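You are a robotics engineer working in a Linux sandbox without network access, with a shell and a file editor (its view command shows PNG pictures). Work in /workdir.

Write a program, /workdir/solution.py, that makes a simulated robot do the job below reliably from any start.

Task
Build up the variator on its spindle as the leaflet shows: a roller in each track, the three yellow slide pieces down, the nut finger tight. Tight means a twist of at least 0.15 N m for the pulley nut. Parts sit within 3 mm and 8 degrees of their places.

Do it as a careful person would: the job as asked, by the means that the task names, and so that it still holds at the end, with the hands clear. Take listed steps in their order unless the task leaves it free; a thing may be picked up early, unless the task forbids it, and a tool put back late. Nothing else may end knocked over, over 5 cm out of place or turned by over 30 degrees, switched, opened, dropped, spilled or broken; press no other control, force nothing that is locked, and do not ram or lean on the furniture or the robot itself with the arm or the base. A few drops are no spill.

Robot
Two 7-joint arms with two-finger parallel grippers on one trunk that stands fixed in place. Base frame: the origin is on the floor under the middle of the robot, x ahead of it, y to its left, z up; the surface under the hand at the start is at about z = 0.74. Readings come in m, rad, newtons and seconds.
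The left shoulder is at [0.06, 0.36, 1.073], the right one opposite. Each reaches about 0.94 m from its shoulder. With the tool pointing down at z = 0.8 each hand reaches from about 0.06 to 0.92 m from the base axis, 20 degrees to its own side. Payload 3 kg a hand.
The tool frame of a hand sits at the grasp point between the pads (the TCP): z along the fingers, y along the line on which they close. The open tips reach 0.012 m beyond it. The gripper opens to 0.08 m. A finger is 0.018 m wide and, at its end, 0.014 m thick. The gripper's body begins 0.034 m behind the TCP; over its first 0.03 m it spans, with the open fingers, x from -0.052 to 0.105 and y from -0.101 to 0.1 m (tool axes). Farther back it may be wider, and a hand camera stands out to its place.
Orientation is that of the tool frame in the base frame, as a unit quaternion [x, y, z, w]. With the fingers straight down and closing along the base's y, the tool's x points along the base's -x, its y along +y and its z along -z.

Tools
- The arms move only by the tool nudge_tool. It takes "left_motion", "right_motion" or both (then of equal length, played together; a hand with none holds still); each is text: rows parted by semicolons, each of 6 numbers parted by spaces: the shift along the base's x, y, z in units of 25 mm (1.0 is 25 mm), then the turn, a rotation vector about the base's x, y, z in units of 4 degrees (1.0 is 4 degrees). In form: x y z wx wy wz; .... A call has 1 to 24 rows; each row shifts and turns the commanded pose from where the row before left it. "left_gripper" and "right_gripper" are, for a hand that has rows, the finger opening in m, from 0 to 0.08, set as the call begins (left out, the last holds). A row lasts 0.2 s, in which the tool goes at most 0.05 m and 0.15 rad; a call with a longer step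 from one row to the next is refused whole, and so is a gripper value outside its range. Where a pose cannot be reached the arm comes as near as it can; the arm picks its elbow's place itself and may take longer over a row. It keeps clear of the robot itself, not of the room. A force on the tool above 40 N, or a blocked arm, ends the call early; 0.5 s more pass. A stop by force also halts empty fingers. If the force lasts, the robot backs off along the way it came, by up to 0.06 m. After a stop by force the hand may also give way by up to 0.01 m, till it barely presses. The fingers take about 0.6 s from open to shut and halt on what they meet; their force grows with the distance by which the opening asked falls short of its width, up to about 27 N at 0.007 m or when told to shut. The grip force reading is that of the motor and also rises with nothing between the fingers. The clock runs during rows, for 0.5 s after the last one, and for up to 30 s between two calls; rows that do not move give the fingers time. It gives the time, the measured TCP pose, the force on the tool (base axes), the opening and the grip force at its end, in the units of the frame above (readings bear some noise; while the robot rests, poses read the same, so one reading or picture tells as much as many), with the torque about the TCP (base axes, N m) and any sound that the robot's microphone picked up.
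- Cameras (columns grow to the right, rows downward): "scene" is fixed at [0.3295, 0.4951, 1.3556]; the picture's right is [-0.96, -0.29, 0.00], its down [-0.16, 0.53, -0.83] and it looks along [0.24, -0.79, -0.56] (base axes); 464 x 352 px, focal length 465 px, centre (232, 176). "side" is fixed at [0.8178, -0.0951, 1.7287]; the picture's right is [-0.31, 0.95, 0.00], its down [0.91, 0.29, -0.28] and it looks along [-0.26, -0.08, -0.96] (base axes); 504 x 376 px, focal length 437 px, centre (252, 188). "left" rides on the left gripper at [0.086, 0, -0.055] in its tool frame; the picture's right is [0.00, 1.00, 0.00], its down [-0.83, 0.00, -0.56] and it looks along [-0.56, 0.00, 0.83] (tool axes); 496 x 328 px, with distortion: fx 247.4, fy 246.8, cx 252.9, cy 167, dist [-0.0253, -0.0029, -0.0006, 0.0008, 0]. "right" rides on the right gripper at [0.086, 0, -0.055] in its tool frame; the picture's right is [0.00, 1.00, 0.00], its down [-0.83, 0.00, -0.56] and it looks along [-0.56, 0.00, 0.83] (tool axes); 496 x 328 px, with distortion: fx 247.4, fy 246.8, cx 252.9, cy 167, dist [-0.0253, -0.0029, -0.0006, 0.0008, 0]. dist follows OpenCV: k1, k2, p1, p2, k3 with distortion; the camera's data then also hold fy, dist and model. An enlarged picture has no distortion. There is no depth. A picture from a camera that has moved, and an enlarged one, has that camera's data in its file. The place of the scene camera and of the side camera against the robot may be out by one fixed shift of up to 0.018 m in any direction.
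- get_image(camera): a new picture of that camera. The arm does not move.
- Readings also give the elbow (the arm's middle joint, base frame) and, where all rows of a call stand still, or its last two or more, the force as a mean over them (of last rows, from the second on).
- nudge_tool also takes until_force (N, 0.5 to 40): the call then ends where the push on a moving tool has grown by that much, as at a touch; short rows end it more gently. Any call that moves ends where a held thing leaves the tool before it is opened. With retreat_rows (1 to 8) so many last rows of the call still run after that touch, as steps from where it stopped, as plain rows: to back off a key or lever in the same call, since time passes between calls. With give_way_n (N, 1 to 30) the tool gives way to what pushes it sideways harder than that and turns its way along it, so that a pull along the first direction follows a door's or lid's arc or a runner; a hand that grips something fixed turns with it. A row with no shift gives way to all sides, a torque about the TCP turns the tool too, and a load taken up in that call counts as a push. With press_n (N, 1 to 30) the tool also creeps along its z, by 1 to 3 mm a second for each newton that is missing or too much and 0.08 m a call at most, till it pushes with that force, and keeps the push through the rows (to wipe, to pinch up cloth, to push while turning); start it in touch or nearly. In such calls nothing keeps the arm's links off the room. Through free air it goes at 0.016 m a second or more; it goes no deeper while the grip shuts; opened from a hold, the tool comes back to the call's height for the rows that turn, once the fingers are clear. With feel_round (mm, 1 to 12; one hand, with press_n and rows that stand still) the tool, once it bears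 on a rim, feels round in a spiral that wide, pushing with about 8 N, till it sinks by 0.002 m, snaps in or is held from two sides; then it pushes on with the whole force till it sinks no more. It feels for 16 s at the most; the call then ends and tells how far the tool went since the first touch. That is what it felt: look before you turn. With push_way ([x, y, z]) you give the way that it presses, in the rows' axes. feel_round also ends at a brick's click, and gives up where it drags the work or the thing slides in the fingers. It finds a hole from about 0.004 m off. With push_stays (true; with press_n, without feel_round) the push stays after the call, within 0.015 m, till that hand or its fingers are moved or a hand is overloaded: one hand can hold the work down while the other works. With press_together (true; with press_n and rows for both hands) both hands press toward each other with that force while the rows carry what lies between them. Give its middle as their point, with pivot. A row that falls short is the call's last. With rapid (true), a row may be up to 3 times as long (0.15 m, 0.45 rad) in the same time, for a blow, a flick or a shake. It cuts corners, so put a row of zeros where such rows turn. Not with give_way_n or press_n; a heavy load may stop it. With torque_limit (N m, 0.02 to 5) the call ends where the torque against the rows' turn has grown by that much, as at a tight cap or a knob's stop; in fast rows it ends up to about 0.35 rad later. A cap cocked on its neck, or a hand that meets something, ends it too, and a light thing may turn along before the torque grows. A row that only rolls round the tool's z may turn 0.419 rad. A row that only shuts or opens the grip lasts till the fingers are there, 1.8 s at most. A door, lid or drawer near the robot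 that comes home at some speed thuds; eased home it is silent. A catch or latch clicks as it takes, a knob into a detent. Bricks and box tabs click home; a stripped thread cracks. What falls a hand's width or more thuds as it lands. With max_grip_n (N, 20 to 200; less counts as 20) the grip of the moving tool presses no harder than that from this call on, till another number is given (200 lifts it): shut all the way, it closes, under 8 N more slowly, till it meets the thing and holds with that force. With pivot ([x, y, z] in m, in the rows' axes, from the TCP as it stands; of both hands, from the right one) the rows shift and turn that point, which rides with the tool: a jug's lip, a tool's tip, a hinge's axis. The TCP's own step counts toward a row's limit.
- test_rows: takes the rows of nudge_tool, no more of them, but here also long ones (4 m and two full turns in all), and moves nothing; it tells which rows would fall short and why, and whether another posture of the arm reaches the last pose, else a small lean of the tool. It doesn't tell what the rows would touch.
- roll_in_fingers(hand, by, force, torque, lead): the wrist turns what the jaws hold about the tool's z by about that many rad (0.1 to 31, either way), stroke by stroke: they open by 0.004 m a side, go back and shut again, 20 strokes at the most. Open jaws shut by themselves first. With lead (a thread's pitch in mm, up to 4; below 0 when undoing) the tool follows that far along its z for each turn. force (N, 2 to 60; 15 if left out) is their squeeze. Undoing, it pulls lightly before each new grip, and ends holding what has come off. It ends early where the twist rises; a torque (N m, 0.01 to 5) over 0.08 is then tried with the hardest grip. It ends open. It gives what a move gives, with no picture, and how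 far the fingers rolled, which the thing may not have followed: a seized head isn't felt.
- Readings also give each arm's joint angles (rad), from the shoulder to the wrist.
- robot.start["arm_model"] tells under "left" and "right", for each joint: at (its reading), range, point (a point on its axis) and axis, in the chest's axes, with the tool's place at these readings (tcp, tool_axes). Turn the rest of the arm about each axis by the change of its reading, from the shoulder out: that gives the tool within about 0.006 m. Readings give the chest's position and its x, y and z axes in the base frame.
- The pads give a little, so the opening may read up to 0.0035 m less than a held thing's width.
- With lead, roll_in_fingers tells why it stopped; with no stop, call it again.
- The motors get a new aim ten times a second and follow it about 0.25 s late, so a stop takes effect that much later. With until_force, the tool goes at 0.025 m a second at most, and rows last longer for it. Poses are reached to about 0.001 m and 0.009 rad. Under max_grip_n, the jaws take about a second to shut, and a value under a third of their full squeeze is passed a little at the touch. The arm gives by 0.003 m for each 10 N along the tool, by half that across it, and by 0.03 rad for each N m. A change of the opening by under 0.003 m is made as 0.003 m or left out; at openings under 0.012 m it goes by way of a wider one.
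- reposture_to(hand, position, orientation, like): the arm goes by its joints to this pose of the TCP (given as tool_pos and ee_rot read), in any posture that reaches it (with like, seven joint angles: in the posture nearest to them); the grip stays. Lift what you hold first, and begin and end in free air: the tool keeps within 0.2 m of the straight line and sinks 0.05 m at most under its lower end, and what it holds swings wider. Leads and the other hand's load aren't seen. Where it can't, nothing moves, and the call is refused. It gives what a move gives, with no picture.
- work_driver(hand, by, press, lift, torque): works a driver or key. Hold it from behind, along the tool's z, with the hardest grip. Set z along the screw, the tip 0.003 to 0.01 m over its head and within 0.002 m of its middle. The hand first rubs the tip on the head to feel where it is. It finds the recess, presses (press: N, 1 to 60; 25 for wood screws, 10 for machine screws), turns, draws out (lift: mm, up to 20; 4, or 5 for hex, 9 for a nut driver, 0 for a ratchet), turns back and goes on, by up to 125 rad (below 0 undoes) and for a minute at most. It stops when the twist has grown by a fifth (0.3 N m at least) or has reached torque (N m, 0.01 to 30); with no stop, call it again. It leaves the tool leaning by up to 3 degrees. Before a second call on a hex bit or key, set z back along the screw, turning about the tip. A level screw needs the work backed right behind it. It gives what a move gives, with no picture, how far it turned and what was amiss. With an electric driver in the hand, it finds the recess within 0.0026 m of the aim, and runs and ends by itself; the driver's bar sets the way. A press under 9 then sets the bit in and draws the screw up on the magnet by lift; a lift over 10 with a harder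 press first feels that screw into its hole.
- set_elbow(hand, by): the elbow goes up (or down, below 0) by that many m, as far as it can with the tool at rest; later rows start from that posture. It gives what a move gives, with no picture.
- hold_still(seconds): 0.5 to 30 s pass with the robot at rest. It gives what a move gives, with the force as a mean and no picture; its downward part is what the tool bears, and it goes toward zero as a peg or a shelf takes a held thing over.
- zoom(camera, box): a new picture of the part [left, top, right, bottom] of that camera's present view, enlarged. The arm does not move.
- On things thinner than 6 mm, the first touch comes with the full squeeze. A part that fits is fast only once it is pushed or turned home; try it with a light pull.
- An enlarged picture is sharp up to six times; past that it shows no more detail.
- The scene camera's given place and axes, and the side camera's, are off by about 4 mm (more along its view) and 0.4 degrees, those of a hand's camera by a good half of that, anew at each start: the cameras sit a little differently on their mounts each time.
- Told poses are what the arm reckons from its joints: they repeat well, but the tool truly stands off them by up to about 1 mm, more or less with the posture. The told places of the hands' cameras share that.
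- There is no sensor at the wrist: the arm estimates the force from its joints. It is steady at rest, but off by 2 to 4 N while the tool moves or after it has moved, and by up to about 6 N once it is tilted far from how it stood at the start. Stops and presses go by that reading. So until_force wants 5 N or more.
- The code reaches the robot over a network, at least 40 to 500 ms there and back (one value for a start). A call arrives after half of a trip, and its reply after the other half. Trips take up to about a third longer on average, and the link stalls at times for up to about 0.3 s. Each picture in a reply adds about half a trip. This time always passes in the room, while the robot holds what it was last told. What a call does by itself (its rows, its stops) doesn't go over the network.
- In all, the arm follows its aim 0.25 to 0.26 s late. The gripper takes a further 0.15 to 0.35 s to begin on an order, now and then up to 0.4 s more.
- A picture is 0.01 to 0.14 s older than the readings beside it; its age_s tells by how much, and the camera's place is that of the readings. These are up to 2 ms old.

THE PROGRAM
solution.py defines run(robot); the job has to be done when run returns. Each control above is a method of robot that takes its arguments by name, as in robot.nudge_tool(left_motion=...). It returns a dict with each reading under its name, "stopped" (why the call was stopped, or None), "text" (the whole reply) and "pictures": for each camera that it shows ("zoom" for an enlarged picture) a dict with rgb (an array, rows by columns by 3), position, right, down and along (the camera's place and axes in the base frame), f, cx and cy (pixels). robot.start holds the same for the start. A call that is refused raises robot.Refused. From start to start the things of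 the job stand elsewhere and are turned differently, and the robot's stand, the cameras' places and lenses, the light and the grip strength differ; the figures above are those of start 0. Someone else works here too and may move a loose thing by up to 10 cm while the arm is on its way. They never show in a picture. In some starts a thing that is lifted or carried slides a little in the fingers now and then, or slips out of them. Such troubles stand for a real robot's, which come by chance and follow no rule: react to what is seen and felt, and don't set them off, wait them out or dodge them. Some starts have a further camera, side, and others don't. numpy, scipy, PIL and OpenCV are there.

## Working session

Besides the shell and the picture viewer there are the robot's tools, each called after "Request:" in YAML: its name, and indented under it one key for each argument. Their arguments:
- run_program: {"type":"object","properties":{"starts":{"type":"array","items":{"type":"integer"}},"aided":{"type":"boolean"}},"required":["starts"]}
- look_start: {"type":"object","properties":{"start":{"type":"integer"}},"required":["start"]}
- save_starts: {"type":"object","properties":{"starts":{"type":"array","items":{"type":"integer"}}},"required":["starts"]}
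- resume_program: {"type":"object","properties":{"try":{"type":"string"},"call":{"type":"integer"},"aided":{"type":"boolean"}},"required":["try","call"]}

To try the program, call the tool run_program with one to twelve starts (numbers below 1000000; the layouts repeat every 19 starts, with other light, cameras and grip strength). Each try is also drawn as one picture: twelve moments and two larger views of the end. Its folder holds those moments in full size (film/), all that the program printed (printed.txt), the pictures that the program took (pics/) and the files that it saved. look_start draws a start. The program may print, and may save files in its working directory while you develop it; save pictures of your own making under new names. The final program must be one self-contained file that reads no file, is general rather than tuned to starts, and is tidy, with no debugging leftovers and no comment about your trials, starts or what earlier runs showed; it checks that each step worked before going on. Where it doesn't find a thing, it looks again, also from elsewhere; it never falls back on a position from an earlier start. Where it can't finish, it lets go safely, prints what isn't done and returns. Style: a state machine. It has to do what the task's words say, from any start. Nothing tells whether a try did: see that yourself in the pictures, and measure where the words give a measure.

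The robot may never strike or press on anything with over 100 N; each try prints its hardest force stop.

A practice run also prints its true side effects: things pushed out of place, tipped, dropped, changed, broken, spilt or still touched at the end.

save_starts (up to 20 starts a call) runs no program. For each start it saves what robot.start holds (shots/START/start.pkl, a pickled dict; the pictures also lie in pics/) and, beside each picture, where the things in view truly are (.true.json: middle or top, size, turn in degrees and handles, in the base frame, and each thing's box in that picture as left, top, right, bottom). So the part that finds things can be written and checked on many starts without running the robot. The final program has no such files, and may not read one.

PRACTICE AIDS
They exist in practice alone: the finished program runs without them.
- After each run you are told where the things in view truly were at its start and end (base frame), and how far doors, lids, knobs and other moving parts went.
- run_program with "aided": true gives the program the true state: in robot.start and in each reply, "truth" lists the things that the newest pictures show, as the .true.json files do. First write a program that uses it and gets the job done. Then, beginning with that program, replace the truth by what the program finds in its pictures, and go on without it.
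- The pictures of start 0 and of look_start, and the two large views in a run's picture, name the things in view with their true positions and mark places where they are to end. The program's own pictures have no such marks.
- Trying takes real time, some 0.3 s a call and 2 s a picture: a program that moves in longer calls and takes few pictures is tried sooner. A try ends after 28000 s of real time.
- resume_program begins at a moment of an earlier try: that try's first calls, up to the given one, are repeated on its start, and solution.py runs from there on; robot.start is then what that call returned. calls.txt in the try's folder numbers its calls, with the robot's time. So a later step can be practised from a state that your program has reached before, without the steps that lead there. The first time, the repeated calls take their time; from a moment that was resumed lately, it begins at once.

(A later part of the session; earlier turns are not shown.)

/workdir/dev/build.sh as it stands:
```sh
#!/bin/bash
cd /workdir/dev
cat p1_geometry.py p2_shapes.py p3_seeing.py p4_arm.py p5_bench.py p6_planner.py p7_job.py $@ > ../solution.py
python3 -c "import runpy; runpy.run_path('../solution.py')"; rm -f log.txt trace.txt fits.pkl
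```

Request:
run_program:
  starts: [52,53,54,55,56,57,58,59,60,61,62,63]

```text
start 52: the program ran to its end; ended at 874 s after 424 calls; force stops 0; side effects: none; picture: runs/042_start52/film.png
truly, at the start (base frame, m): pulley boss middle [0.359, -0.271, 0.755], turned -116.0 degrees; sliding sheave middle [0.636, -0.444, 0.76], turned 166.0 degrees; roller weight middle [0.391, -0.218, 0.749], turned 138.0 degrees; roller weight middle [0.695, -0.317, 0.749], turned 18.0 degrees; roller weight middle [0.674, -0.073, 0.749], turned 57.0 degrees; roller weight middle [0.571, -0.159, 0.749], turned 91.0 degrees; roller weight middle [0.429, -0.028, 0.749], turned 13.0 degrees; roller weight middle [0.439, -0.138, 0.749], turned -148.0 degrees; ramp plate middle [0.484, -0.477, 0.747], turned 13.0 degrees; slide piece middle [0.669, -0.229, 0.748], turned -46.0 degrees; slide piece middle [0.414, -0.289, 0.748], turned 98.0 degrees; slide piece middle [0.51, -0.129, 0.748], turned 102.0 degrees; pulley washer middle [0.616, -0.336, 0.741], turned -60.0 degrees; pulley nut middle [0.425, -0.077, 0.747], turned 42.0 degrees; steel plate middle [0.64, 0.067, 0.751], turned -90.0 degrees; steel plate middle [0.515, 0.067, 0.751], turned -90.0 degrees
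truly, at the end (base frame, m): pulley boss middle [0.533, -0.235, 0.785], turned -130.0 degrees; sliding sheave middle [0.533, -0.235, 0.79], turned -89.0 degrees; roller weight middle [0.533, -0.263, 0.79], turned 91.0 degrees; roller weight middle [0.557, -0.221, 0.79], turned 31.0 degrees; roller weight middle [0.532, -0.207, 0.79], turned 91.0 degrees; roller weight middle [0.508, -0.25, 0.79], turned 31.0 degrees; roller weight middle [0.557, -0.249, 0.79], turned -29.0 degrees; roller weight middle [0.508, -0.221, 0.79], turned -30.0 degrees; ramp plate middle [0.533, -0.235, 0.807], turned 30.0 degrees; slide piece middle [0.555, -0.273, 0.804], turned -59.0 degrees; slide piece middle [0.555, -0.197, 0.804], turned 60.0 degrees; slide piece middle [0.488, -0.235, 0.804], turned -180.0 degrees; pulley washer middle [0.533, -0.235, 0.815], turned -141.0 degrees; pulley nut middle [0.533, -0.235, 0.823], turned 13.0 degrees; steel plate middle [0.515, 0.067, 0.751], turned -90.0 degrees; leaflet middle [0.861, -0.295, 0.873], turned -87.0 degrees
set the boss aside
fitted the boss
set the slide piece aside
fitted the sliding sheave
fitted the roller
fitted the roller
fitted the roller
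fitted the roller
fitted the roller
set the roller aside
fitted the roller
fitted the ramp plate
fitted the slide piece
fitted the slide piece
set the slide piece aside
fitted the slide piece
fitted the washer
tightened the nut
the variator is built up and the nut is tight

start 53: the program ran to its end; ended at 988 s after 465 calls; force stops 0; side effects: none; picture: runs/042_start53/film.png
truly, at the start (base frame, m): pulley boss middle [0.403, -0.539, 0.755], turned -23.0 degrees; sliding sheave middle [0.547, -0.506, 0.76], turned -65.0 degrees; roller weight middle [0.301, -0.25, 0.749], turned -46.0 degrees; roller weight middle [0.39, -0.134, 0.749], turned 91.0 degrees; roller weight middle [0.627, -0.194, 0.749], turned -7.0 degrees; roller weight middle [0.66, -0.157, 0.749], turned -114.0 degrees; roller weight middle [0.391, -0.192, 0.749], turned 115.0 degrees; roller weight middle [0.312, -0.084, 0.749], turned 137.0 degrees; ramp plate middle [0.391, -0.411, 0.757], turned -10.0 degrees; slide piece middle [0.65, -0.262, 0.748], turned 166.0 degrees; slide piece middle [0.374, -0.296, 0.748], turned 96.0 degrees; slide piece middle [0.552, -0.196, 0.748], turned -3.0 degrees; pulley washer middle [0.603, -0.272, 0.751], turned -118.0 degrees; pulley nut middle [0.503, -0.395, 0.747], turned 4.0 degrees; steel plate middle [0.465, 0.017, 0.751], turned -90.0 degrees; steel plate middle [0.59, 0.017, 0.751], turned -90.0 degrees
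truly, at the end (base frame, m): pulley boss middle [0.483, -0.285, 0.785], turned 80.0 degrees; sliding sheave middle [0.483, -0.285, 0.79], turned 29.0 degrees; roller weight middle [0.482, -0.313, 0.79], turned 89.0 degrees; roller weight middle [0.483, -0.257, 0.79], turned 90.0 degrees; roller weight middle [0.507, -0.3, 0.79], turned -31.0 degrees; roller weight middle [0.508, -0.272, 0.79], turned -150.0 degrees; roller weight middle [0.459, -0.299, 0.79], turned 29.0 degrees; roller weight middle [0.459, -0.271, 0.79], turned 149.0 degrees; ramp plate middle [0.483, -0.285, 0.807], turned 149.0 degrees; slide piece middle [0.504, -0.323, 0.804], turned -61.0 degrees; slide piece middle [0.439, -0.284, 0.804], turned 179.0 degrees; slide piece middle [0.506, -0.247, 0.804], turned 59.0 degrees; pulley washer middle [0.483, -0.285, 0.815], turned 9.0 degrees; pulley nut middle [0.483, -0.285, 0.823], turned -103.0 degrees; friction plate middle [0.341, 0.243, 0.752], turned -90.0 degrees; release bearing middle [0.34, 0.127, 0.745], turned -90.0 degrees
set the boss aside
fitted the boss
set the slide piece aside
fitted the sliding sheave
fitted the roller
fitted the roller
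fitted the roller
fitted the roller
fitted the roller
set the roller aside
fitted the roller
set the ramp plate aside
fitted the ramp plate
fitted the slide piece
fitted the slide piece
set the slide piece aside
fitted the slide piece
fit: the washer sits 4.0 mm and 6 degrees off in the fingers
set the washer aside
fitted the washer
set the nut aside
tightened the nut
the variator is built up and the nut is tight

start 54: the program ran to its end; ended at 788 s after 360 calls; force stops 0; side effects: none; picture: runs/042_start54/film.png
truly, at the start (base frame, m): pulley boss middle [0.428, -0.186, 0.755], turned -175.0 degrees; sliding sheave middle [0.608, -0.389, 0.76], turned 21.0 degrees; roller weight middle [0.475, -0.157, 0.749], turned -23.0 degrees; roller weight middle [0.752, -0.082, 0.749], turned 92.0 degrees; roller weight middle [0.663, -0.245, 0.749], turned 10.0 degrees; roller weight middle [0.429, -0.116, 0.749], turned 15.0 degrees; roller weight middle [0.782, 0.03, 0.749], turned 174.0 degrees; roller weight middle [0.583, -0.279, 0.749], turned -37.0 degrees; ramp plate middle [0.448, -0.441, 0.747], turned -74.0 degrees; slide piece middle [0.479, -0.008, 0.748], turned -135.0 degrees; slide piece middle [0.389, -0.241, 0.748], turned 92.0 degrees; slide piece middle [0.56, 0.037, 0.748], turned -32.0 degrees; pulley washer middle [0.688, -0.117, 0.741], turned -99.0 degrees; pulley nut middle [0.724, -0.23, 0.747], turned 79.0 degrees; clutch bolt middle [0.528, 0.223, 0.755], turned -90.0 degrees; clutch bolt middle [0.578, 0.223, 0.755], turned -90.0 degrees
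truly, at the end (base frame, m): pulley boss middle [0.583, -0.185, 0.785], turned 157.0 degrees; sliding sheave middle [0.583, -0.185, 0.79], turned 32.0 degrees; roller weight middle [0.583, -0.157, 0.79], turned -89.0 degrees; roller weight middle [0.585, -0.213, 0.79], turned 92.0 degrees; roller weight middle [0.56, -0.201, 0.79], turned 32.0 degrees; roller weight middle [0.608, -0.199, 0.79], turned -28.0 degrees; roller weight middle [0.608, -0.171, 0.79], turned -148.0 degrees; roller weight middle [0.559, -0.172, 0.79], turned -28.0 degrees; ramp plate middle [0.583, -0.185, 0.807], turned 31.0 degrees; slide piece middle [0.539, -0.186, 0.804], turned -179.0 degrees; slide piece middle [0.606, -0.223, 0.804], turned -58.0 degrees; slide piece middle [0.605, -0.147, 0.804], turned 61.0 degrees; pulley washer middle [0.583, -0.185, 0.815], turned -57.0 degrees; pulley nut middle [0.583, -0.185, 0.823], turned -67.0 degrees; friction plate middle [0.441, 0.343, 0.752], turned -90.0 degrees; release bearing middle [0.44, 0.227, 0.745], turned -90.0 degrees
fitted the boss
fitted the sliding sheave
fitted the roller
fitted the roller
fitted the roller
fitted the roller
fitted the roller
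fitted the roller
fitted the ramp plate
fitted the slide piece
fitted the slide piece
fitted the slide piece
fitted the washer
tightened the nut
the variator is built up and the nut is tight

start 55: the program ran to its end; ended at 911 s after 452 calls; force stops 0; side effects: none; picture: runs/042_start55/film.png
truly, at the start (base frame, m): pulley boss middle [0.656, -0.128, 0.755], turned 152.0 degrees; sliding sheave middle [0.685, -0.298, 0.76], turned 114.0 degrees; roller weight middle [0.403, -0.173, 0.749], turned -62.0 degrees; roller weight middle [0.392, -0.235, 0.749], turned -12.0 degrees; roller weight middle [0.454, -0.231, 0.749], turned -79.0 degrees; roller weight middle [0.382, -0.011, 0.749], turned 154.0 degrees; roller weight middle [0.585, -0.262, 0.749], turned 13.0 degrees; roller weight middle [0.492, -0.022, 0.749], turned -128.0 degrees; ramp plate middle [0.419, -0.389, 0.754], turned -56.0 degrees; slide piece middle [0.524, -0.096, 0.748], turned -158.0 degrees; slide piece middle [0.479, -0.182, 0.748], turned -62.0 degrees; slide piece middle [0.489, -0.231, 0.748], turned 31.0 degrees; pulley washer middle [0.722, -0.17, 0.747], turned -88.0 degrees; pulley nut middle [0.757, -0.049, 0.747], turned 77.0 degrees; steel plate middle [0.44, 0.117, 0.751], turned -90.0 degrees; release bearing middle [0.44, 0.227, 0.745], turned -90.0 degrees
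truly, at the end (base frame, m): pulley boss middle [0.583, -0.185, 0.785], turned 174.0 degrees; sliding sheave middle [0.583, -0.185, 0.79], turned 28.0 degrees; roller weight middle [0.584, -0.157, 0.79], turned -92.0 degrees; roller weight middle [0.582, -0.213, 0.79], turned -92.0 degrees; roller weight middle [0.559, -0.17, 0.79], turned 148.0 degrees; roller weight middle [0.607, -0.199, 0.79], turned 148.0 degrees; roller weight middle [0.558, -0.198, 0.79], turned -152.0 degrees; roller weight middle [0.608, -0.172, 0.79], turned -152.0 degrees; ramp plate middle [0.583, -0.185, 0.807], turned -93.0 degrees; slide piece middle [0.539, -0.183, 0.804], turned 177.0 degrees; slide piece middle [0.604, -0.224, 0.804], turned -63.0 degrees; slide piece middle [0.607, -0.148, 0.804], turned 58.0 degrees; pulley washer middle [0.583, -0.185, 0.815], turned -62.0 degrees; pulley nut middle [0.583, -0.185, 0.823], turned 103.0 degrees; friction plate middle [0.441, 0.343, 0.752], turned -90.0 degrees; release bearing middle [0.44, 0.227, 0.745], turned -90.0 degrees
fitted the boss
set the slide piece aside
fitted the sliding sheave
fitted the roller
fitted the roller
fitted the roller
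fitted the roller
set the roller aside
fitted the roller
set the roller aside
fitted the roller
set the ramp plate aside
fitted the ramp plate
fitted the slide piece
set the slide piece aside
fitted the slide piece
set the slide piece aside
fitted the slide piece
fitted the washer
tightened the nut
the variator is built up and the nut is tight

start 56: the program ran to its end; ended at 822 s after 402 calls; force stops 0; side effects: none; picture: runs/042_start56/film.png
truly, at the start (base frame, m): pulley boss middle [0.554, -0.22, 0.755], turned 2.0 degrees; sliding sheave middle [0.737, -0.349, 0.76], turned -18.0 degrees; roller weight middle [0.515, -0.103, 0.749], turned -102.0 degrees; roller weight middle [0.476, -0.141, 0.749], turned 21.0 degrees; roller weight middle [0.441, -0.052, 0.749], turned 69.0 degrees; roller weight middle [0.449, -0.239, 0.749], turned -142.0 degrees; roller weight middle [0.803, -0.054, 0.749], turned -89.0 degrees; roller weight middle [0.495, 0.018, 0.749], turned -74.0 degrees; ramp plate middle [0.519, -0.39, 0.755], turned 105.0 degrees; slide piece middle [0.465, -0.093, 0.748], turned -168.0 degrees; slide piece middle [0.744, -0.215, 0.748], turned -167.0 degrees; slide piece middle [0.487, -0.271, 0.748], turned 71.0 degrees; pulley washer middle [0.749, -0.157, 0.748], turned -75.0 degrees; pulley nut middle [0.755, 0.032, 0.747], turned -105.0 degrees; clutch bolt middle [0.578, 0.223, 0.755], turned -90.0 degrees; clutch bolt middle [0.628, 0.223, 0.755], turned -90.0 degrees
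truly, at the end (base frame, m): pulley boss middle [0.633, -0.185, 0.785], turned 22.0 degrees; sliding sheave middle [0.633, -0.185, 0.79], turned -89.0 degrees; roller weight middle [0.609, -0.171, 0.79], turned -31.0 degrees; roller weight middle [0.634, -0.213, 0.79], turned -89.0 degrees; roller weight middle [0.657, -0.17, 0.79], turned 31.0 degrees; roller weight middle [0.658, -0.198, 0.79], turned 151.0 degrees; roller weight middle [0.609, -0.199, 0.79], turned 31.0 degrees; roller weight middle [0.633, -0.157, 0.79], turned -89.0 degrees; ramp plate middle [0.633, -0.185, 0.807], turned 30.0 degrees; slide piece middle [0.589, -0.185, 0.804], turned -179.0 degrees; slide piece middle [0.655, -0.223, 0.804], turned -60.0 degrees; slide piece middle [0.655, -0.146, 0.804], turned 61.0 degrees; pulley washer middle [0.633, -0.185, 0.815], turned -177.0 degrees; pulley nut middle [0.633, -0.185, 0.823], turned -77.0 degrees; steel plate middle [0.615, 0.117, 0.751], turned -90.0 degrees; leaflet middle [0.957, -0.14, 0.873], turned -95.0 degrees
fitted the boss
set the washer aside
fitted the sliding sheave
fitted the roller
fitted the roller
fitted the roller
fitted the roller
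fitted the roller
set the roller aside
fitted the roller
fitted the ramp plate
fitted the slide piece
fitted the slide piece
fitted the slide piece
fitted the washer
tightened the nut
the variator is built up and the nut is tight

start 57: the program ran to its end; ended at 526 s after 320 calls; force stops 0; side effects: none; picture: runs/042_start57/film.png
truly, at the start (base frame, m): pulley boss middle [0.536, -0.164, 0.755], turned -128.0 degrees; sliding sheave middle [0.694, -0.342, 0.76], turned -125.0 degrees; roller weight middle [0.762, -0.122, 0.749], turned -148.0 degrees; roller weight middle [0.757, -0.016, 0.749], turned -145.0 degrees; roller weight middle [0.832, 0.016, 0.749], turned 113.0 degrees; roller weight middle [0.509, -0.063, 0.749], turned -89.0 degrees; roller weight middle [0.488, 0.022, 0.749], turned 47.0 degrees; roller weight middle [0.712, -0.143, 0.749], turned -82.0 degrees; ramp plate middle [0.512, -0.415, 0.753], turned 12.0 degrees; slide piece middle [0.561, -0.083, 0.748], turned 138.0 degrees; slide piece middle [0.447, -0.186, 0.748], turned -133.0 degrees; slide piece middle [0.54, 0.039, 0.748], turned 37.0 degrees; pulley washer middle [0.771, -0.163, 0.747], turned -85.0 degrees; pulley nut middle [0.549, -0.223, 0.747], turned -29.0 degrees; steel plate middle [0.49, 0.117, 0.751], turned -90.0 degrees; clutch bolt middle [0.578, 0.223, 0.755], turned -90.0 degrees
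truly, at the end (base frame, m): pulley boss middle [0.633, -0.185, 0.785], turned -82.0 degrees; sliding sheave middle [0.633, -0.185, 0.79], turned -89.0 degrees; roller weight middle [0.609, -0.171, 0.79], turned -29.0 degrees; roller weight middle [0.658, -0.198, 0.79], turned 151.0 degrees; roller weight middle [0.893, 0.06, 0.749], turned 124.0 degrees; roller weight middle [0.633, -0.157, 0.79], turned -89.0 degrees; roller weight middle [0.657, -0.17, 0.79], turned 31.0 degrees; roller weight middle [0.633, -0.213, 0.79], turned -89.0 degrees; ramp plate middle [0.512, -0.415, 0.753], turned 12.0 degrees; slide piece middle [0.561, -0.083, 0.748], turned 138.0 degrees; slide piece middle [0.447, -0.186, 0.748], turned -133.0 degrees; slide piece middle [0.54, 0.039, 0.748], turned 37.0 degrees; pulley washer middle [0.771, -0.163, 0.747], turned -85.0 degrees; pulley nut middle [0.549, -0.223, 0.747], turned -29.0 degrees; leaflet middle [0.904, -0.232, 0.873], turned -90.0 degrees; steel plate middle [0.615, 0.117, 0.751], turned -90.0 degrees
fitted the boss
fitted the sliding sheave
fitted the roller
fitted the roller
fitted the roller
fitted the roller
set_aside: the part left the fingers
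set the roller aside
fitted the roller
take: the roller is not between the fingers
the roller cannot be taken
not fitted: roller, ramp plate, slide piece, washer, nut

start 58: the program ran to its end; ended at 839 s after 474 calls; force stops 1, the hardest at 40 N; side effects: none; picture: runs/042_start58/film.png
truly, at the start (base frame, m): pulley boss middle [0.56, -0.129, 0.755], turned 164.0 degrees; sliding sheave middle [0.736, -0.396, 0.76], turned 99.0 degrees; roller weight middle [0.549, -0.3, 0.749], turned 146.0 degrees; roller weight middle [0.856, -0.445, 0.749], turned 58.0 degrees; roller weight middle [0.865, -0.221, 0.749], turned 33.0 degrees; roller weight middle [0.619, -0.183, 0.749], turned -141.0 degrees; roller weight middle [0.55, -0.224, 0.749], turned 158.0 degrees; roller weight middle [0.834, -0.173, 0.749], turned 100.0 degrees; ramp plate middle [0.551, -0.407, 0.757], turned -122.0 degrees; slide piece middle [0.616, -0.297, 0.748], turned 12.0 degrees; slide piece middle [0.738, -0.29, 0.748], turned -52.0 degrees; slide piece middle [0.603, -0.218, 0.748], turned 167.0 degrees; pulley washer middle [0.765, -0.155, 0.741], turned -71.0 degrees; pulley nut middle [0.854, -0.321, 0.747], turned -42.0 degrees; steel plate middle [0.54, 0.067, 0.751], turned -90.0 degrees; release bearing middle [0.54, 0.177, 0.745], turned -90.0 degrees
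truly, at the end (base frame, m): pulley boss middle [0.683, -0.235, 0.785], turned 141.0 degrees; sliding sheave middle [0.683, -0.235, 0.79], turned 152.0 degrees; roller weight middle [0.684, -0.263, 0.79], turned 93.0 degrees; roller weight middle [0.658, -0.222, 0.79], turned 152.0 degrees; roller weight middle [0.707, -0.22, 0.79], turned 32.0 degrees; roller weight middle [0.66, -0.25, 0.79], turned -148.0 degrees; roller weight middle [0.708, -0.248, 0.79], turned 153.0 degrees; roller weight middle [0.682, -0.206, 0.79], turned 92.0 degrees; ramp plate middle [0.683, -0.235, 0.807], turned -88.0 degrees; slide piece middle [0.704, -0.196, 0.804], turned 62.0 degrees; slide piece middle [0.706, -0.272, 0.804], turned -58.0 degrees; slide piece middle [0.639, -0.236, 0.804], turned -178.0 degrees; pulley washer middle [0.683, -0.235, 0.815], turned 23.0 degrees; pulley nut middle [0.683, -0.235, 0.823], turned -37.0 degrees; steel plate middle [0.665, 0.067, 0.751], turned -90.0 degrees; leaflet middle [1.006, -0.29, 0.873], turned -91.0 degrees
fitted the boss
set the roller aside
set the slide piece aside
fitted the sliding sheave
fitted the roller
fitted the roller
fitted the roller
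fitted the roller
fitted the roller
set the roller aside
fitted the roller
fitted the ramp plate
fitted the slide piece
set the slide piece aside
fitted the slide piece
set the slide piece aside
fitted the slide piece
take: stopped in row 1 (right hand): the force on the tool passed its limit at 40 N (the readings are from after the stop); the commanded pose is now the measured one
fitted the washer
tightened the nut
the variator is built up and the nut is tight

start 59: the program ran to its end; ended at 880 s after 426 calls; force stops 0; side effects: none; picture: runs/042_start59/film.png
truly, at the start (base frame, m): pulley boss middle [0.536, -0.338, 0.755], turned 43.0 degrees; sliding sheave middle [0.642, -0.411, 0.76], turned 102.0 degrees; roller weight middle [0.364, -0.213, 0.749], turned 152.0 degrees; roller weight middle [0.657, -0.172, 0.749], turned -58.0 degrees; roller weight middle [0.365, -0.28, 0.749], turned -120.0 degrees; roller weight middle [0.422, -0.185, 0.749], turned -159.0 degrees; roller weight middle [0.404, -0.271, 0.749], turned 157.0 degrees; roller weight middle [0.409, -0.23, 0.749], turned 129.0 degrees; ramp plate middle [0.383, -0.451, 0.754], turned -118.0 degrees; slide piece middle [0.439, -0.092, 0.748], turned -114.0 degrees; slide piece middle [0.658, -0.097, 0.748], turned -63.0 degrees; slide piece middle [0.337, -0.087, 0.748], turned 161.0 degrees; pulley washer middle [0.688, -0.275, 0.741], turned -85.0 degrees; pulley nut middle [0.51, -0.424, 0.747], turned 31.0 degrees; steel plate middle [0.515, 0.067, 0.751], turned -90.0 degrees; steel plate middle [0.64, 0.067, 0.751], turned -90.0 degrees
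truly, at the end (base frame, m): pulley boss middle [0.533, -0.235, 0.785], turned 92.0 degrees; sliding sheave middle [0.533, -0.235, 0.79], turned 150.0 degrees; roller weight middle [0.558, -0.249, 0.79], turned 150.0 degrees; roller weight middle [0.508, -0.22, 0.79], turned -30.0 degrees; roller weight middle [0.534, -0.207, 0.79], turned -90.0 degrees; roller weight middle [0.558, -0.222, 0.79], turned -150.0 degrees; roller weight middle [0.509, -0.25, 0.79], turned 30.0 degrees; roller weight middle [0.533, -0.263, 0.79], turned 90.0 degrees; ramp plate middle [0.533, -0.235, 0.807], turned -91.0 degrees; slide piece middle [0.554, -0.273, 0.804], turned -60.0 degrees; slide piece middle [0.556, -0.197, 0.804], turned 59.0 degrees; slide piece middle [0.489, -0.234, 0.804], turned 179.0 degrees; pulley washer middle [0.533, -0.235, 0.815], turned -115.0 degrees; pulley nut middle [0.533, -0.235, 0.823], turned 103.0 degrees; friction plate middle [0.391, 0.293, 0.752], turned -90.0 degrees; leaflet middle [0.834, -0.188, 0.873], turned -87.0 degrees
fitted the boss
fitted the sliding sheave
fitted the roller
fitted the roller
fitted the roller
fitted the roller
fitted the roller
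set the roller aside
fitted the roller
take: the ramp plate is not between the fingers
set the ramp plate aside
fitted the ramp plate
fitted the slide piece
fitted the slide piece
fitted the slide piece
fitted the washer
tightened the nut
the variator is built up and the nut is tight

start 60: the program ran to its end; ended at 971 s after 447 calls; force stops 0; side effects: none; picture: runs/042_start60/film.png
truly, at the start (base frame, m): pulley boss middle [0.594, -0.47, 0.755], turned -22.0 degrees; sliding sheave middle [0.709, -0.395, 0.76], turned 160.0 degrees; roller weight middle [0.471, -0.07, 0.749], turned 136.0 degrees; roller weight middle [0.496, -0.233, 0.749], turned -82.0 degrees; roller weight middle [0.524, -0.175, 0.749], turned 137.0 degrees; roller weight middle [0.804, -0.021, 0.749], turned 101.0 degrees; roller weight middle [0.453, -0.236, 0.749], turned -49.0 degrees; roller weight middle [0.563, -0.145, 0.749], turned 97.0 degrees; ramp plate middle [0.564, -0.327, 0.754], turned -85.0 degrees; slide piece middle [0.53, -0.235, 0.748], turned -131.0 degrees; slide piece middle [0.794, -0.162, 0.748], turned -89.0 degrees; slide piece middle [0.478, -0.129, 0.748], turned -121.0 degrees; pulley washer middle [0.741, -0.197, 0.741], turned -57.0 degrees; pulley nut middle [0.539, -0.084, 0.747], turned 173.0 degrees; steel plate middle [0.49, 0.067, 0.751], turned -90.0 degrees; steel plate middle [0.615, 0.067, 0.751], turned -90.0 degrees
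truly, at the end (base frame, m): pulley boss middle [0.633, -0.235, 0.785], turned 64.0 degrees; sliding sheave middle [0.633, -0.235, 0.79], turned 149.0 degrees; roller weight middle [0.632, -0.263, 0.79], turned 89.0 degrees; roller weight middle [0.608, -0.249, 0.79], turned -151.0 degrees; roller weight middle [0.658, -0.222, 0.79], turned 29.0 degrees; roller weight middle [0.608, -0.22, 0.79], turned -31.0 degrees; roller weight middle [0.657, -0.249, 0.79], turned -31.0 degrees; roller weight middle [0.634, -0.207, 0.79], turned 89.0 degrees; ramp plate middle [0.633, -0.235, 0.807], turned 148.0 degrees; slide piece middle [0.656, -0.198, 0.804], turned 58.0 degrees; slide piece middle [0.654, -0.274, 0.804], turned -61.0 degrees; slide piece middle [0.589, -0.233, 0.804], turned 178.0 degrees; pulley washer middle [0.632, -0.235, 0.815], turned 133.0 degrees; pulley nut middle [0.633, -0.235, 0.823], turned 132.0 degrees; leaflet middle [0.948, -0.274, 0.873], turned -92.0 degrees; steel plate middle [0.615, 0.067, 0.751], turned -90.0 degrees
fitted the boss
fitted the sliding sheave
fitted the roller
fitted the roller
approach: the roller is not where it was
fitted the roller
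fitted the roller
set the roller aside
fitted the roller
set the roller aside
fitted the roller
fitted the ramp plate
fitted the slide piece
set the slide piece aside
fitted the slide piece
set the slide piece aside
fitted the slide piece
fitted the washer
tightened the nut
the variator is built up and the nut is tight

start 61: the program ran to its end; ended at 957 s after 473 calls; force stops 1, the hardest at 40 N; side effects: none; picture: runs/042_start61/film.png
truly, at the start (base frame, m): pulley boss middle [0.398, -0.084, 0.755], turned -124.0 degrees; sliding sheave middle [0.539, -0.445, 0.76], turned 90.0 degrees; roller weight middle [0.609, -0.238, 0.749], turned 148.0 degrees; roller weight middle [0.443, -0.242, 0.749], turned -39.0 degrees; roller weight middle [0.699, -0.335, 0.749], turned 165.0 degrees; roller weight middle [0.349, -0.309, 0.749], turned 30.0 degrees; roller weight middle [0.344, -0.355, 0.749], turned 175.0 degrees; roller weight middle [0.413, -0.205, 0.749], turned 172.0 degrees; ramp plate middle [0.38, -0.503, 0.753], turned -86.0 degrees; slide piece middle [0.376, -0.247, 0.748], turned 142.0 degrees; slide piece middle [0.686, -0.25, 0.748], turned 50.0 degrees; slide piece middle [0.524, -0.197, 0.748], turned 10.0 degrees; pulley washer middle [0.63, -0.407, 0.741], turned -111.0 degrees; pulley nut middle [0.629, -0.316, 0.747], turned 115.0 degrees; steel plate middle [0.39, 0.017, 0.751], turned -90.0 degrees; steel plate middle [0.515, 0.017, 0.751], turned -90.0 degrees
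truly, at the end (base frame, m): pulley boss middle [0.533, -0.285, 0.785], turned -164.0 degrees; sliding sheave middle [0.533, -0.285, 0.79], turned 150.0 degrees; roller weight middle [0.533, -0.312, 0.79], turned 90.0 degrees; roller weight middle [0.557, -0.299, 0.79], turned -30.0 degrees; roller weight middle [0.557, -0.271, 0.79], turned -150.0 degrees; roller weight middle [0.508, -0.27, 0.79], turned 150.0 degrees; roller weight middle [0.509, -0.298, 0.79], turned 30.0 degrees; roller weight middle [0.533, -0.256, 0.79], turned -91.0 degrees; ramp plate middle [0.533, -0.284, 0.807], turned -91.0 degrees; slide piece middle [0.489, -0.284, 0.804], turned -180.0 degrees; slide piece middle [0.555, -0.247, 0.804], turned 60.0 degrees; slide piece middle [0.554, -0.323, 0.804], turned -60.0 degrees; pulley washer middle [0.533, -0.284, 0.815], turned -101.0 degrees; pulley nut middle [0.533, -0.285, 0.823], turned 74.0 degrees; friction plate middle [0.391, 0.243, 0.752], turned -90.0 degrees; steel plate middle [0.515, 0.017, 0.751], turned -90.0 degrees
fitted the boss
set the roller aside
set the roller aside
fitted the sliding sheave
fitted the roller
fitted the roller
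fitted the roller
fitted the roller
fitted the roller
fitted the roller
set the ramp plate aside
fitted the ramp plate
fitted the slide piece
fitted the slide piece
set the slide piece aside
fitted the slide piece
take: stopped in row 1 (right hand): the force on the tool passed its limit at 40 N (the readings are from after the stop); the commanded pose is now the measured one
fitted the washer
set the nut aside
tightened the nut
the variator is built up and the nut is tight

start 62: the program ran to its end; ended at 784 s after 429 calls; force stops 0; side effects: none; picture: runs/042_start62/film.png
truly, at the start (base frame, m): pulley boss middle [0.516, -0.056, 0.755], turned 163.0 degrees; sliding sheave middle [0.65, -0.43, 0.76], turned -14.0 degrees; roller weight middle [0.561, 0.03, 0.749], turned 122.0 degrees; roller weight middle [0.703, -0.303, 0.749], turned -23.0 degrees; roller weight middle [0.751, -0.089, 0.749], turned -7.0 degrees; roller weight middle [0.696, -0.117, 0.749], turned -151.0 degrees; roller weight middle [0.554, -0.069, 0.749], turned 101.0 degrees; roller weight middle [0.776, -0.126, 0.749], turned -55.0 degrees; ramp plate middle [0.494, -0.211, 0.747], turned -157.0 degrees; slide piece middle [0.785, -0.293, 0.748], turned 24.0 degrees; slide piece middle [0.644, -0.086, 0.748], turned -169.0 degrees; slide piece middle [0.428, -0.112, 0.748], turned -154.0 degrees; pulley washer middle [0.764, -0.194, 0.741], turned -107.0 degrees; pulley nut middle [0.74, -0.257, 0.747], turned -118.0 degrees; steel plate middle [0.615, 0.117, 0.751], turned -90.0 degrees; steel plate middle [0.49, 0.117, 0.751], turned -90.0 degrees
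truly, at the end (base frame, m): pulley boss middle [0.633, -0.185, 0.785], turned -178.0 degrees; sliding sheave middle [0.633, -0.185, 0.79], turned 27.0 degrees; roller weight middle [0.635, -0.157, 0.79], turned 87.0 degrees; roller weight middle [0.657, -0.2, 0.79], turned -33.0 degrees; roller weight middle [0.658, -0.173, 0.79], turned 27.0 degrees; roller weight middle [0.608, -0.198, 0.79], turned -153.0 degrees; roller weight middle [0.61, -0.169, 0.79], turned 146.0 degrees; roller weight middle [0.631, -0.214, 0.79], turned 87.0 degrees; ramp plate middle [0.633, -0.185, 0.807], turned 146.0 degrees; slide piece middle [0.658, -0.148, 0.804], turned 56.0 degrees; slide piece middle [0.652, -0.224, 0.804], turned -63.0 degrees; slide piece middle [0.588, -0.182, 0.804], turned 177.0 degrees; pulley washer middle [0.632, -0.185, 0.815], turned 121.0 degrees; pulley nut middle [0.633, -0.185, 0.823], turned 105.0 degrees; leaflet middle [0.932, -0.115, 0.873], turned -87.0 degrees; steel plate middle [0.615, 0.117, 0.751], turned -90.0 degrees
fitted the boss
approach: the sliding sheave is not where it was
fitted the sliding sheave
fitted the roller
fitted the roller
fitted the roller
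fitted the roller
fitted the roller
set the roller aside
fitted the roller
fitted the ramp plate
fitted the slide piece
fitted the slide piece
set the slide piece aside
fitted the slide piece
fitted the washer
tightened the nut
the variator is built up and the nut is tight

start 63: the program ran to its end; ended at 981 s after 540 calls; force stops 0; side effects: none; picture: runs/042_start63/film.png
truly, at the start (base frame, m): pulley boss middle [0.333, -0.259, 0.755], turned -48.0 degrees; sliding sheave middle [0.588, -0.535, 0.76], turned -16.0 degrees; roller weight middle [0.319, -0.145, 0.749], turned -176.0 degrees; roller weight middle [0.601, -0.188, 0.749], turned 29.0 degrees; roller weight middle [0.309, -0.195, 0.749], turned 103.0 degrees; roller weight middle [0.523, -0.204, 0.749], turned -77.0 degrees; roller weight middle [0.683, -0.31, 0.749], turned 96.0 degrees; roller weight middle [0.323, -0.35, 0.749], turned -139.0 degrees; ramp plate middle [0.334, -0.535, 0.747], turned 115.0 degrees; slide piece middle [0.477, -0.48, 0.748], turned -171.0 degrees; slide piece middle [0.474, -0.381, 0.748], turned 54.0 degrees; slide piece middle [0.558, -0.217, 0.748], turned 120.0 degrees; pulley washer middle [0.629, -0.313, 0.741], turned -112.0 degrees; pulley nut middle [0.573, -0.334, 0.747], turned 141.0 degrees; steel plate middle [0.59, 0.017, 0.751], turned -90.0 degrees; clutch bolt middle [0.578, 0.123, 0.755], turned -90.0 degrees
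truly, at the end (base frame, m): pulley boss middle [0.483, -0.285, 0.785], turned -49.0 degrees; sliding sheave middle [0.483, -0.285, 0.79], turned 28.0 degrees; roller weight middle [0.506, -0.3, 0.79], turned 148.0 degrees; roller weight middle [0.457, -0.298, 0.79], turned 27.0 degrees; roller weight middle [0.481, -0.312, 0.79], turned 88.0 degrees; roller weight middle [0.459, -0.27, 0.79], turned 148.0 degrees; roller weight middle [0.508, -0.271, 0.79], turned 27.0 degrees; roller weight middle [0.484, -0.256, 0.79], turned 88.0 degrees; ramp plate middle [0.483, -0.285, 0.807], turned -93.0 degrees; slide piece middle [0.439, -0.282, 0.804], turned 177.0 degrees; slide piece middle [0.507, -0.248, 0.804], turned 57.0 degrees; slide piece middle [0.503, -0.324, 0.804], turned -62.0 degrees; pulley washer middle [0.482, -0.285, 0.815], turned -66.0 degrees; pulley nut middle [0.483, -0.285, 0.823], turned -167.0 degrees; steel plate middle [0.465, 0.017, 0.751], turned -90.0 degrees; leaflet middle [0.822, -0.331, 0.873], turned -90.0 degrees
set the boss aside
fitted the boss
fitted the sliding sheave
fitted the roller
fitted the roller
fitted the roller
fitted the roller
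fitted the roller
set the roller aside
fitted the roller
inspect: a roller no longer sits right
fitted the roller
take: the hand met something above the ramp plate
set the ramp plate aside
fitted the ramp plate
fitted the slide piece
set the slide piece aside
fitted the slide piece
set the slide piece aside
fitted the slide piece
fitted the washer
set the nut aside
lift: the part left the fingers
tightened the nut
the variator is built up and the nut is tight
```

View /workdir/runs/042_start57/film.png

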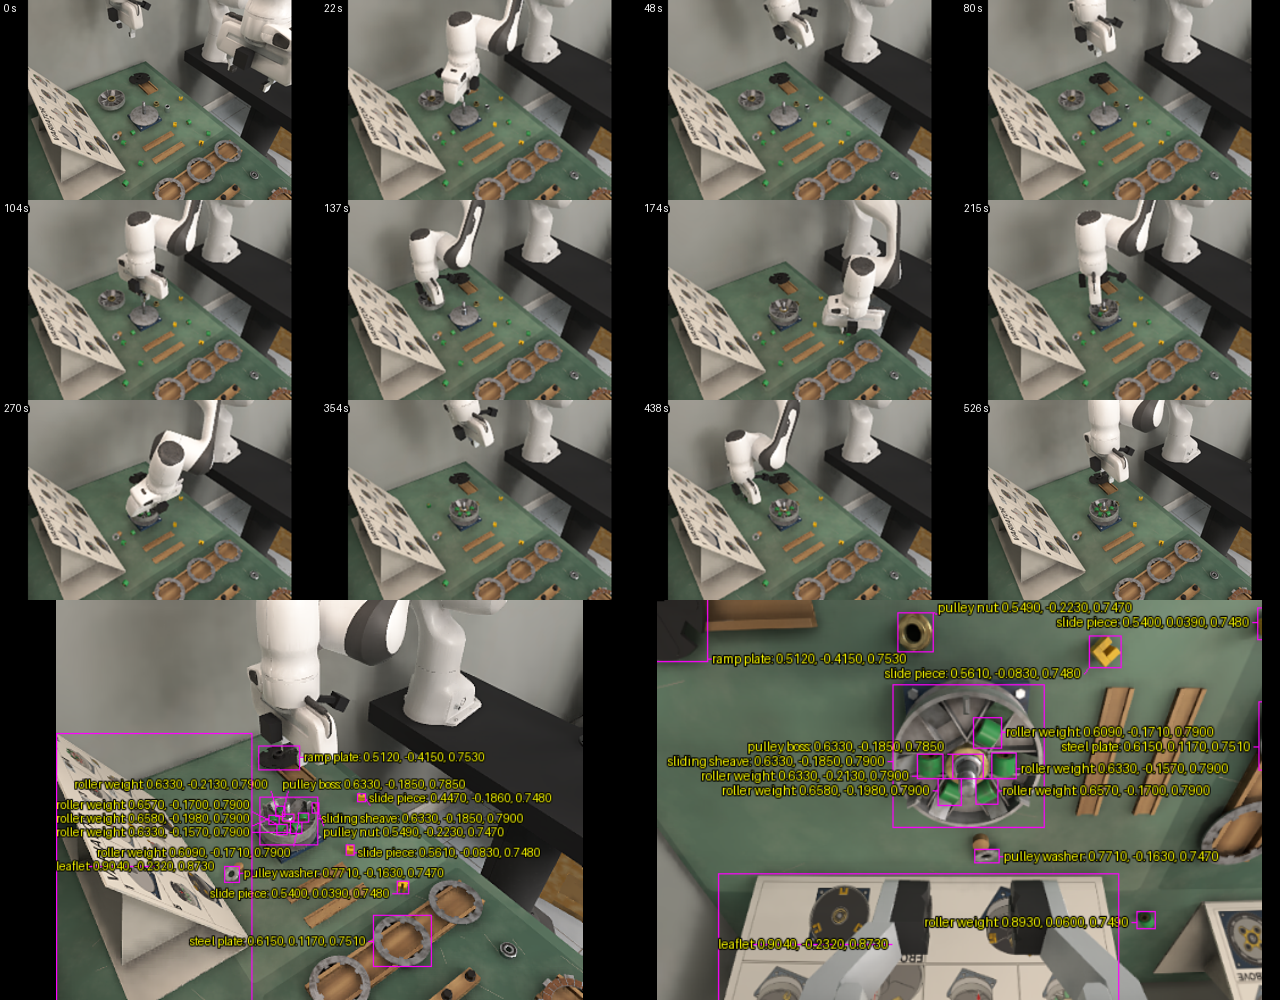

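```bash
cd /workdir/runs/042_start57; ls; ls pics | wc -l; tail -100 calls.txt | cut -c1-150 | awk 'NR%1==0' | grep -v zoom | tail -75
```

```text
calls.txt
film
film.png
pics
printed.txt
solution.py
328
226 380.2 s reposture_to
233 385.3 s reposture_to
240 390.0 s reposture_to
247 398.1 s reposture_to
249 402.6 s nudge_tool
250 404.0 s nudge_tool
251 405.0 s nudge_tool
252 409.3 s nudge_tool
254 411.2 s nudge_tool
255 413.4 s nudge_tool
257 417.9 s reposture_to
258 421.6 s nudge_tool
259 424.6 s nudge_tool
260 425.9 s nudge_tool
261 427.6 s nudge_tool
262 430.0 s reposture_to
264 432.0 s nudge_tool
265 433.5 s nudge_tool
266 437.9 s nudge_tool
268 439.8 s nudge_tool
269 441.9 s nudge_tool
270 445.4 s reposture_to
271 448.2 s nudge_tool
274 451.2 s nudge_tool
275 453.4 s nudge_tool
276 455.2 s nudge_tool
277 456.7 s nudge_tool
278 458.4 s nudge_tool
279 460.3 s nudge_tool
280 462.2 s reposture_to
283 467.8 s reposture_to
284 469.8 s nudge_tool
286 475.9 s reposture_to
288 479.3 s reposture_to
289 480.7 s nudge_tool
290 485.1 s nudge_tool
292 487.6 s nudge_tool
293 488.9 s nudge_tool
294 493.1 s reposture_to
309 517.3 s reposture_to
319 525.7 s reposture_to
```

```bash
cd /workdir/dev; cp ../solution.py /workdir/dev/final_042.py; ./build.sh dbg.py; cd ../runs/042_start57/pics; ls | tail -42 | tr '\n' ' '
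```

```text
342_zoom.json 342_zoom.png 343_zoom.json 343_zoom.png 344_zoom.json 344_zoom.png 345_zoom.json 345_zoom.png 346_zoom.json 346_zoom.png 347_zoom.json 347_zoom.png 348_zoom.json 348_zoom.png 349_zoom.json 349_zoom.png 350_zoom.json 350_zoom.png 351_zoom.json 351_zoom.png 353_zoom.json 353_zoom.png 355_zoom.json 355_zoom.png 356_zoom.json 356_zoom.png 357_zoom.json 357_zoom.png 358_zoom.json 358_zoom.png 359_zoom.json 359_zoom.png 360_zoom.json 360_zoom.png 361_zoom.json 361_zoom.png 362_zoom.json 362_zoom.png 363_zoom.json 363_zoom.png 365_zoom.json 365_zoom.png 
```

Request:
run_program:
  starts: [57,58,61]

```text
start 57: the program ran to its end; ended at 833 s after 492 calls; force stops 0; side effects: none; picture: runs/043_start57/film.png
truly, at the start (base frame, m): pulley boss middle [0.536, -0.164, 0.755], turned -128.0 degrees; sliding sheave middle [0.694, -0.342, 0.76], turned -125.0 degrees; roller weight middle [0.762, -0.122, 0.749], turned -148.0 degrees; roller weight middle [0.757, -0.016, 0.749], turned -145.0 degrees; roller weight middle [0.832, 0.016, 0.749], turned 113.0 degrees; roller weight middle [0.509, -0.063, 0.749], turned -89.0 degrees; roller weight middle [0.488, 0.022, 0.749], turned 47.0 degrees; roller weight middle [0.712, -0.143, 0.749], turned -82.0 degrees; ramp plate middle [0.512, -0.415, 0.753], turned 12.0 degrees; slide piece middle [0.561, -0.083, 0.748], turned 138.0 degrees; slide piece middle [0.447, -0.186, 0.748], turned -133.0 degrees; slide piece middle [0.54, 0.039, 0.748], turned 37.0 degrees; pulley washer middle [0.771, -0.163, 0.747], turned -85.0 degrees; pulley nut middle [0.549, -0.223, 0.747], turned -29.0 degrees; steel plate middle [0.49, 0.117, 0.751], turned -90.0 degrees; clutch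 bolt middle [0.578, 0.223, 0.755], turned -90.0 degrees
truly, at the end (base frame, m): pulley boss middle [0.633, -0.185, 0.785], turned -157.0 degrees; sliding sheave middle [0.632, -0.185, 0.79], turned -88.0 degrees; roller weight middle [0.609, -0.2, 0.79], turned -148.0 degrees; roller weight middle [0.657, -0.198, 0.79], turned 152.0 degrees; roller weight middle [0.608, -0.171, 0.79], turned 152.0 degrees; roller weight middle [0.631, -0.157, 0.79], turned -89.0 degrees; roller weight middle [0.656, -0.17, 0.79], turned 32.0 degrees; roller weight middle [0.633, -0.212, 0.79], turned -88.0 degrees; ramp plate middle [0.633, -0.185, 0.807], turned 151.0 degrees; slide piece middle [0.656, -0.222, 0.804], turned -59.0 degrees; slide piece middle [0.588, -0.186, 0.804], turned -180.0 degrees; slide piece middle [0.654, -0.146, 0.804], turned 62.0 degrees; pulley washer middle [0.632, -0.185, 0.815], turned -88.0 degrees; pulley nut middle [0.492, -0.245, 0.747], turned -30.0 degrees; leaflet middle [0.904, -0.232, 0.873], turned -90.0 degrees; steel plate middle [0.615, 0.117, 0.751], turned -90.0 degrees
not fitted: nut

start 58: the program ran to its end; ended at 826 s after 461 calls; force stops 1, the hardest at 40 N; side effects: none; picture: runs/043_start58/film.png
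truly, at the start (base frame, m): pulley boss middle [0.56, -0.129, 0.755], turned 164.0 degrees; sliding sheave middle [0.736, -0.396, 0.76], turned 99.0 degrees; roller weight middle [0.549, -0.3, 0.749], turned 146.0 degrees; roller weight middle [0.856, -0.445, 0.749], turned 58.0 degrees; roller weight middle [0.865, -0.221, 0.749], turned 33.0 degrees; roller weight middle [0.619, -0.183, 0.749], turned -141.0 degrees; roller weight middle [0.55, -0.224, 0.749], turned 158.0 degrees; roller weight middle [0.834, -0.173, 0.749], turned 100.0 degrees; ramp plate middle [0.551, -0.407, 0.757], turned -122.0 degrees; slide piece middle [0.616, -0.297, 0.748], turned 12.0 degrees; slide piece middle [0.738, -0.29, 0.748], turned -52.0 degrees; slide piece middle [0.603, -0.218, 0.748], turned 167.0 degrees; pulley washer middle [0.765, -0.155, 0.741], turned -71.0 degrees; pulley nut middle [0.854, -0.321, 0.747], turned -42.0 degrees; steel plate middle [0.54, 0.067, 0.751], turned -90.0 degrees; release bearing middle [0.54, 0.177, 0.745], turned -90.0 degrees
truly, at the end (base frame, m): pulley boss middle [0.683, -0.235, 0.785], turned 119.0 degrees; sliding sheave middle [0.683, -0.235, 0.79], turned 151.0 degrees; roller weight middle [0.684, -0.263, 0.79], turned 91.0 degrees; roller weight middle [0.658, -0.221, 0.79], turned 149.0 degrees; roller weight middle [0.707, -0.22, 0.79], turned 31.0 degrees; roller weight middle [0.659, -0.25, 0.79], turned -149.0 degrees; roller weight middle [0.708, -0.249, 0.79], turned 151.0 degrees; roller weight middle [0.683, -0.207, 0.79], turned -89.0 degrees; ramp plate middle [0.683, -0.235, 0.807], turned -89.0 degrees; slide piece middle [0.704, -0.196, 0.804], turned 60.0 degrees; slide piece middle [0.705, -0.273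, 0.804], turned -59.0 degrees; slide piece middle [0.639, -0.235, 0.804], turned -179.0 degrees; pulley washer middle [0.683, -0.235, 0.815], turned 102.0 degrees; pulley nut middle [0.683, -0.235, 0.823], turned -38.0 degrees; steel plate middle [0.665, 0.067, 0.751], turned -90.0 degrees; leaflet middle [1.006, -0.29, 0.873], turned -91.0 degrees
the variator is built up and the nut is tight

start 61: the program ran to its end; ended at 940 s after 442 calls; force stops 0; side effects: none; picture: runs/043_start61/film.png
truly, at the start (base frame, m): pulley boss middle [0.398, -0.084, 0.755], turned -124.0 degrees; sliding sheave middle [0.539, -0.445, 0.76], turned 90.0 degrees; roller weight middle [0.609, -0.238, 0.749], turned 148.0 degrees; roller weight middle [0.443, -0.242, 0.749], turned -39.0 degrees; roller weight middle [0.699, -0.335, 0.749], turned 165.0 degrees; roller weight middle [0.349, -0.309, 0.749], turned 30.0 degrees; roller weight middle [0.344, -0.355, 0.749], turned 175.0 degrees; roller weight middle [0.413, -0.205, 0.749], turned 172.0 degrees; ramp plate middle [0.38, -0.503, 0.753], turned -86.0 degrees; slide piece middle [0.376, -0.247, 0.748], turned 142.0 degrees; slide piece middle [0.686, -0.25, 0.748], turned 50.0 degrees; slide piece middle [0.524, -0.197, 0.748], turned 10.0 degrees; pulley washer middle [0.63, -0.407, 0.741], turned -111.0 degrees; pulley nut middle [0.629, -0.316, 0.747], turned 115.0 degrees; steel plate middle [0.39, 0.017, 0.751], turned -90.0 degrees; steel plate middle [0.515, 0.017, 0.751], turned -90.0 degrees
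truly, at the end (base frame, m): pulley boss middle [0.533, -0.285, 0.785], turned -177.0 degrees; sliding sheave middle [0.533, -0.284, 0.79], turned 148.0 degrees; roller weight middle [0.532, -0.312, 0.79], turned 88.0 degrees; roller weight middle [0.534, -0.257, 0.79], turned 88.0 degrees; roller weight middle [0.558, -0.271, 0.79], turned -152.0 degrees; roller weight middle [0.509, -0.269, 0.79], turned 148.0 degrees; roller weight middle [0.508, -0.298, 0.79], turned 28.0 degrees; roller weight middle [0.557, -0.299, 0.79], turned 148.0 degrees; ramp plate middle [0.533, -0.285, 0.807], turned 147.0 degrees; slide piece middle [0.489, -0.283, 0.804], turned 178.0 degrees; slide piece middle [0.556, -0.247, 0.804], turned 58.0 degrees; slide piece middle [0.553, -0.323, 0.804], turned -62.0 degrees; pulley washer middle [0.533, -0.285, 0.815], turned -16.0 degrees; pulley nut middle [0.533, -0.285, 0.823], turned 72.0 degrees; friction plate middle [0.391, 0.243, 0.752], turned -90.0 degrees; steel plate middle [0.515, 0.017, 0.751], turned -90.0 degrees
the variator is built up and the nut is tight
```

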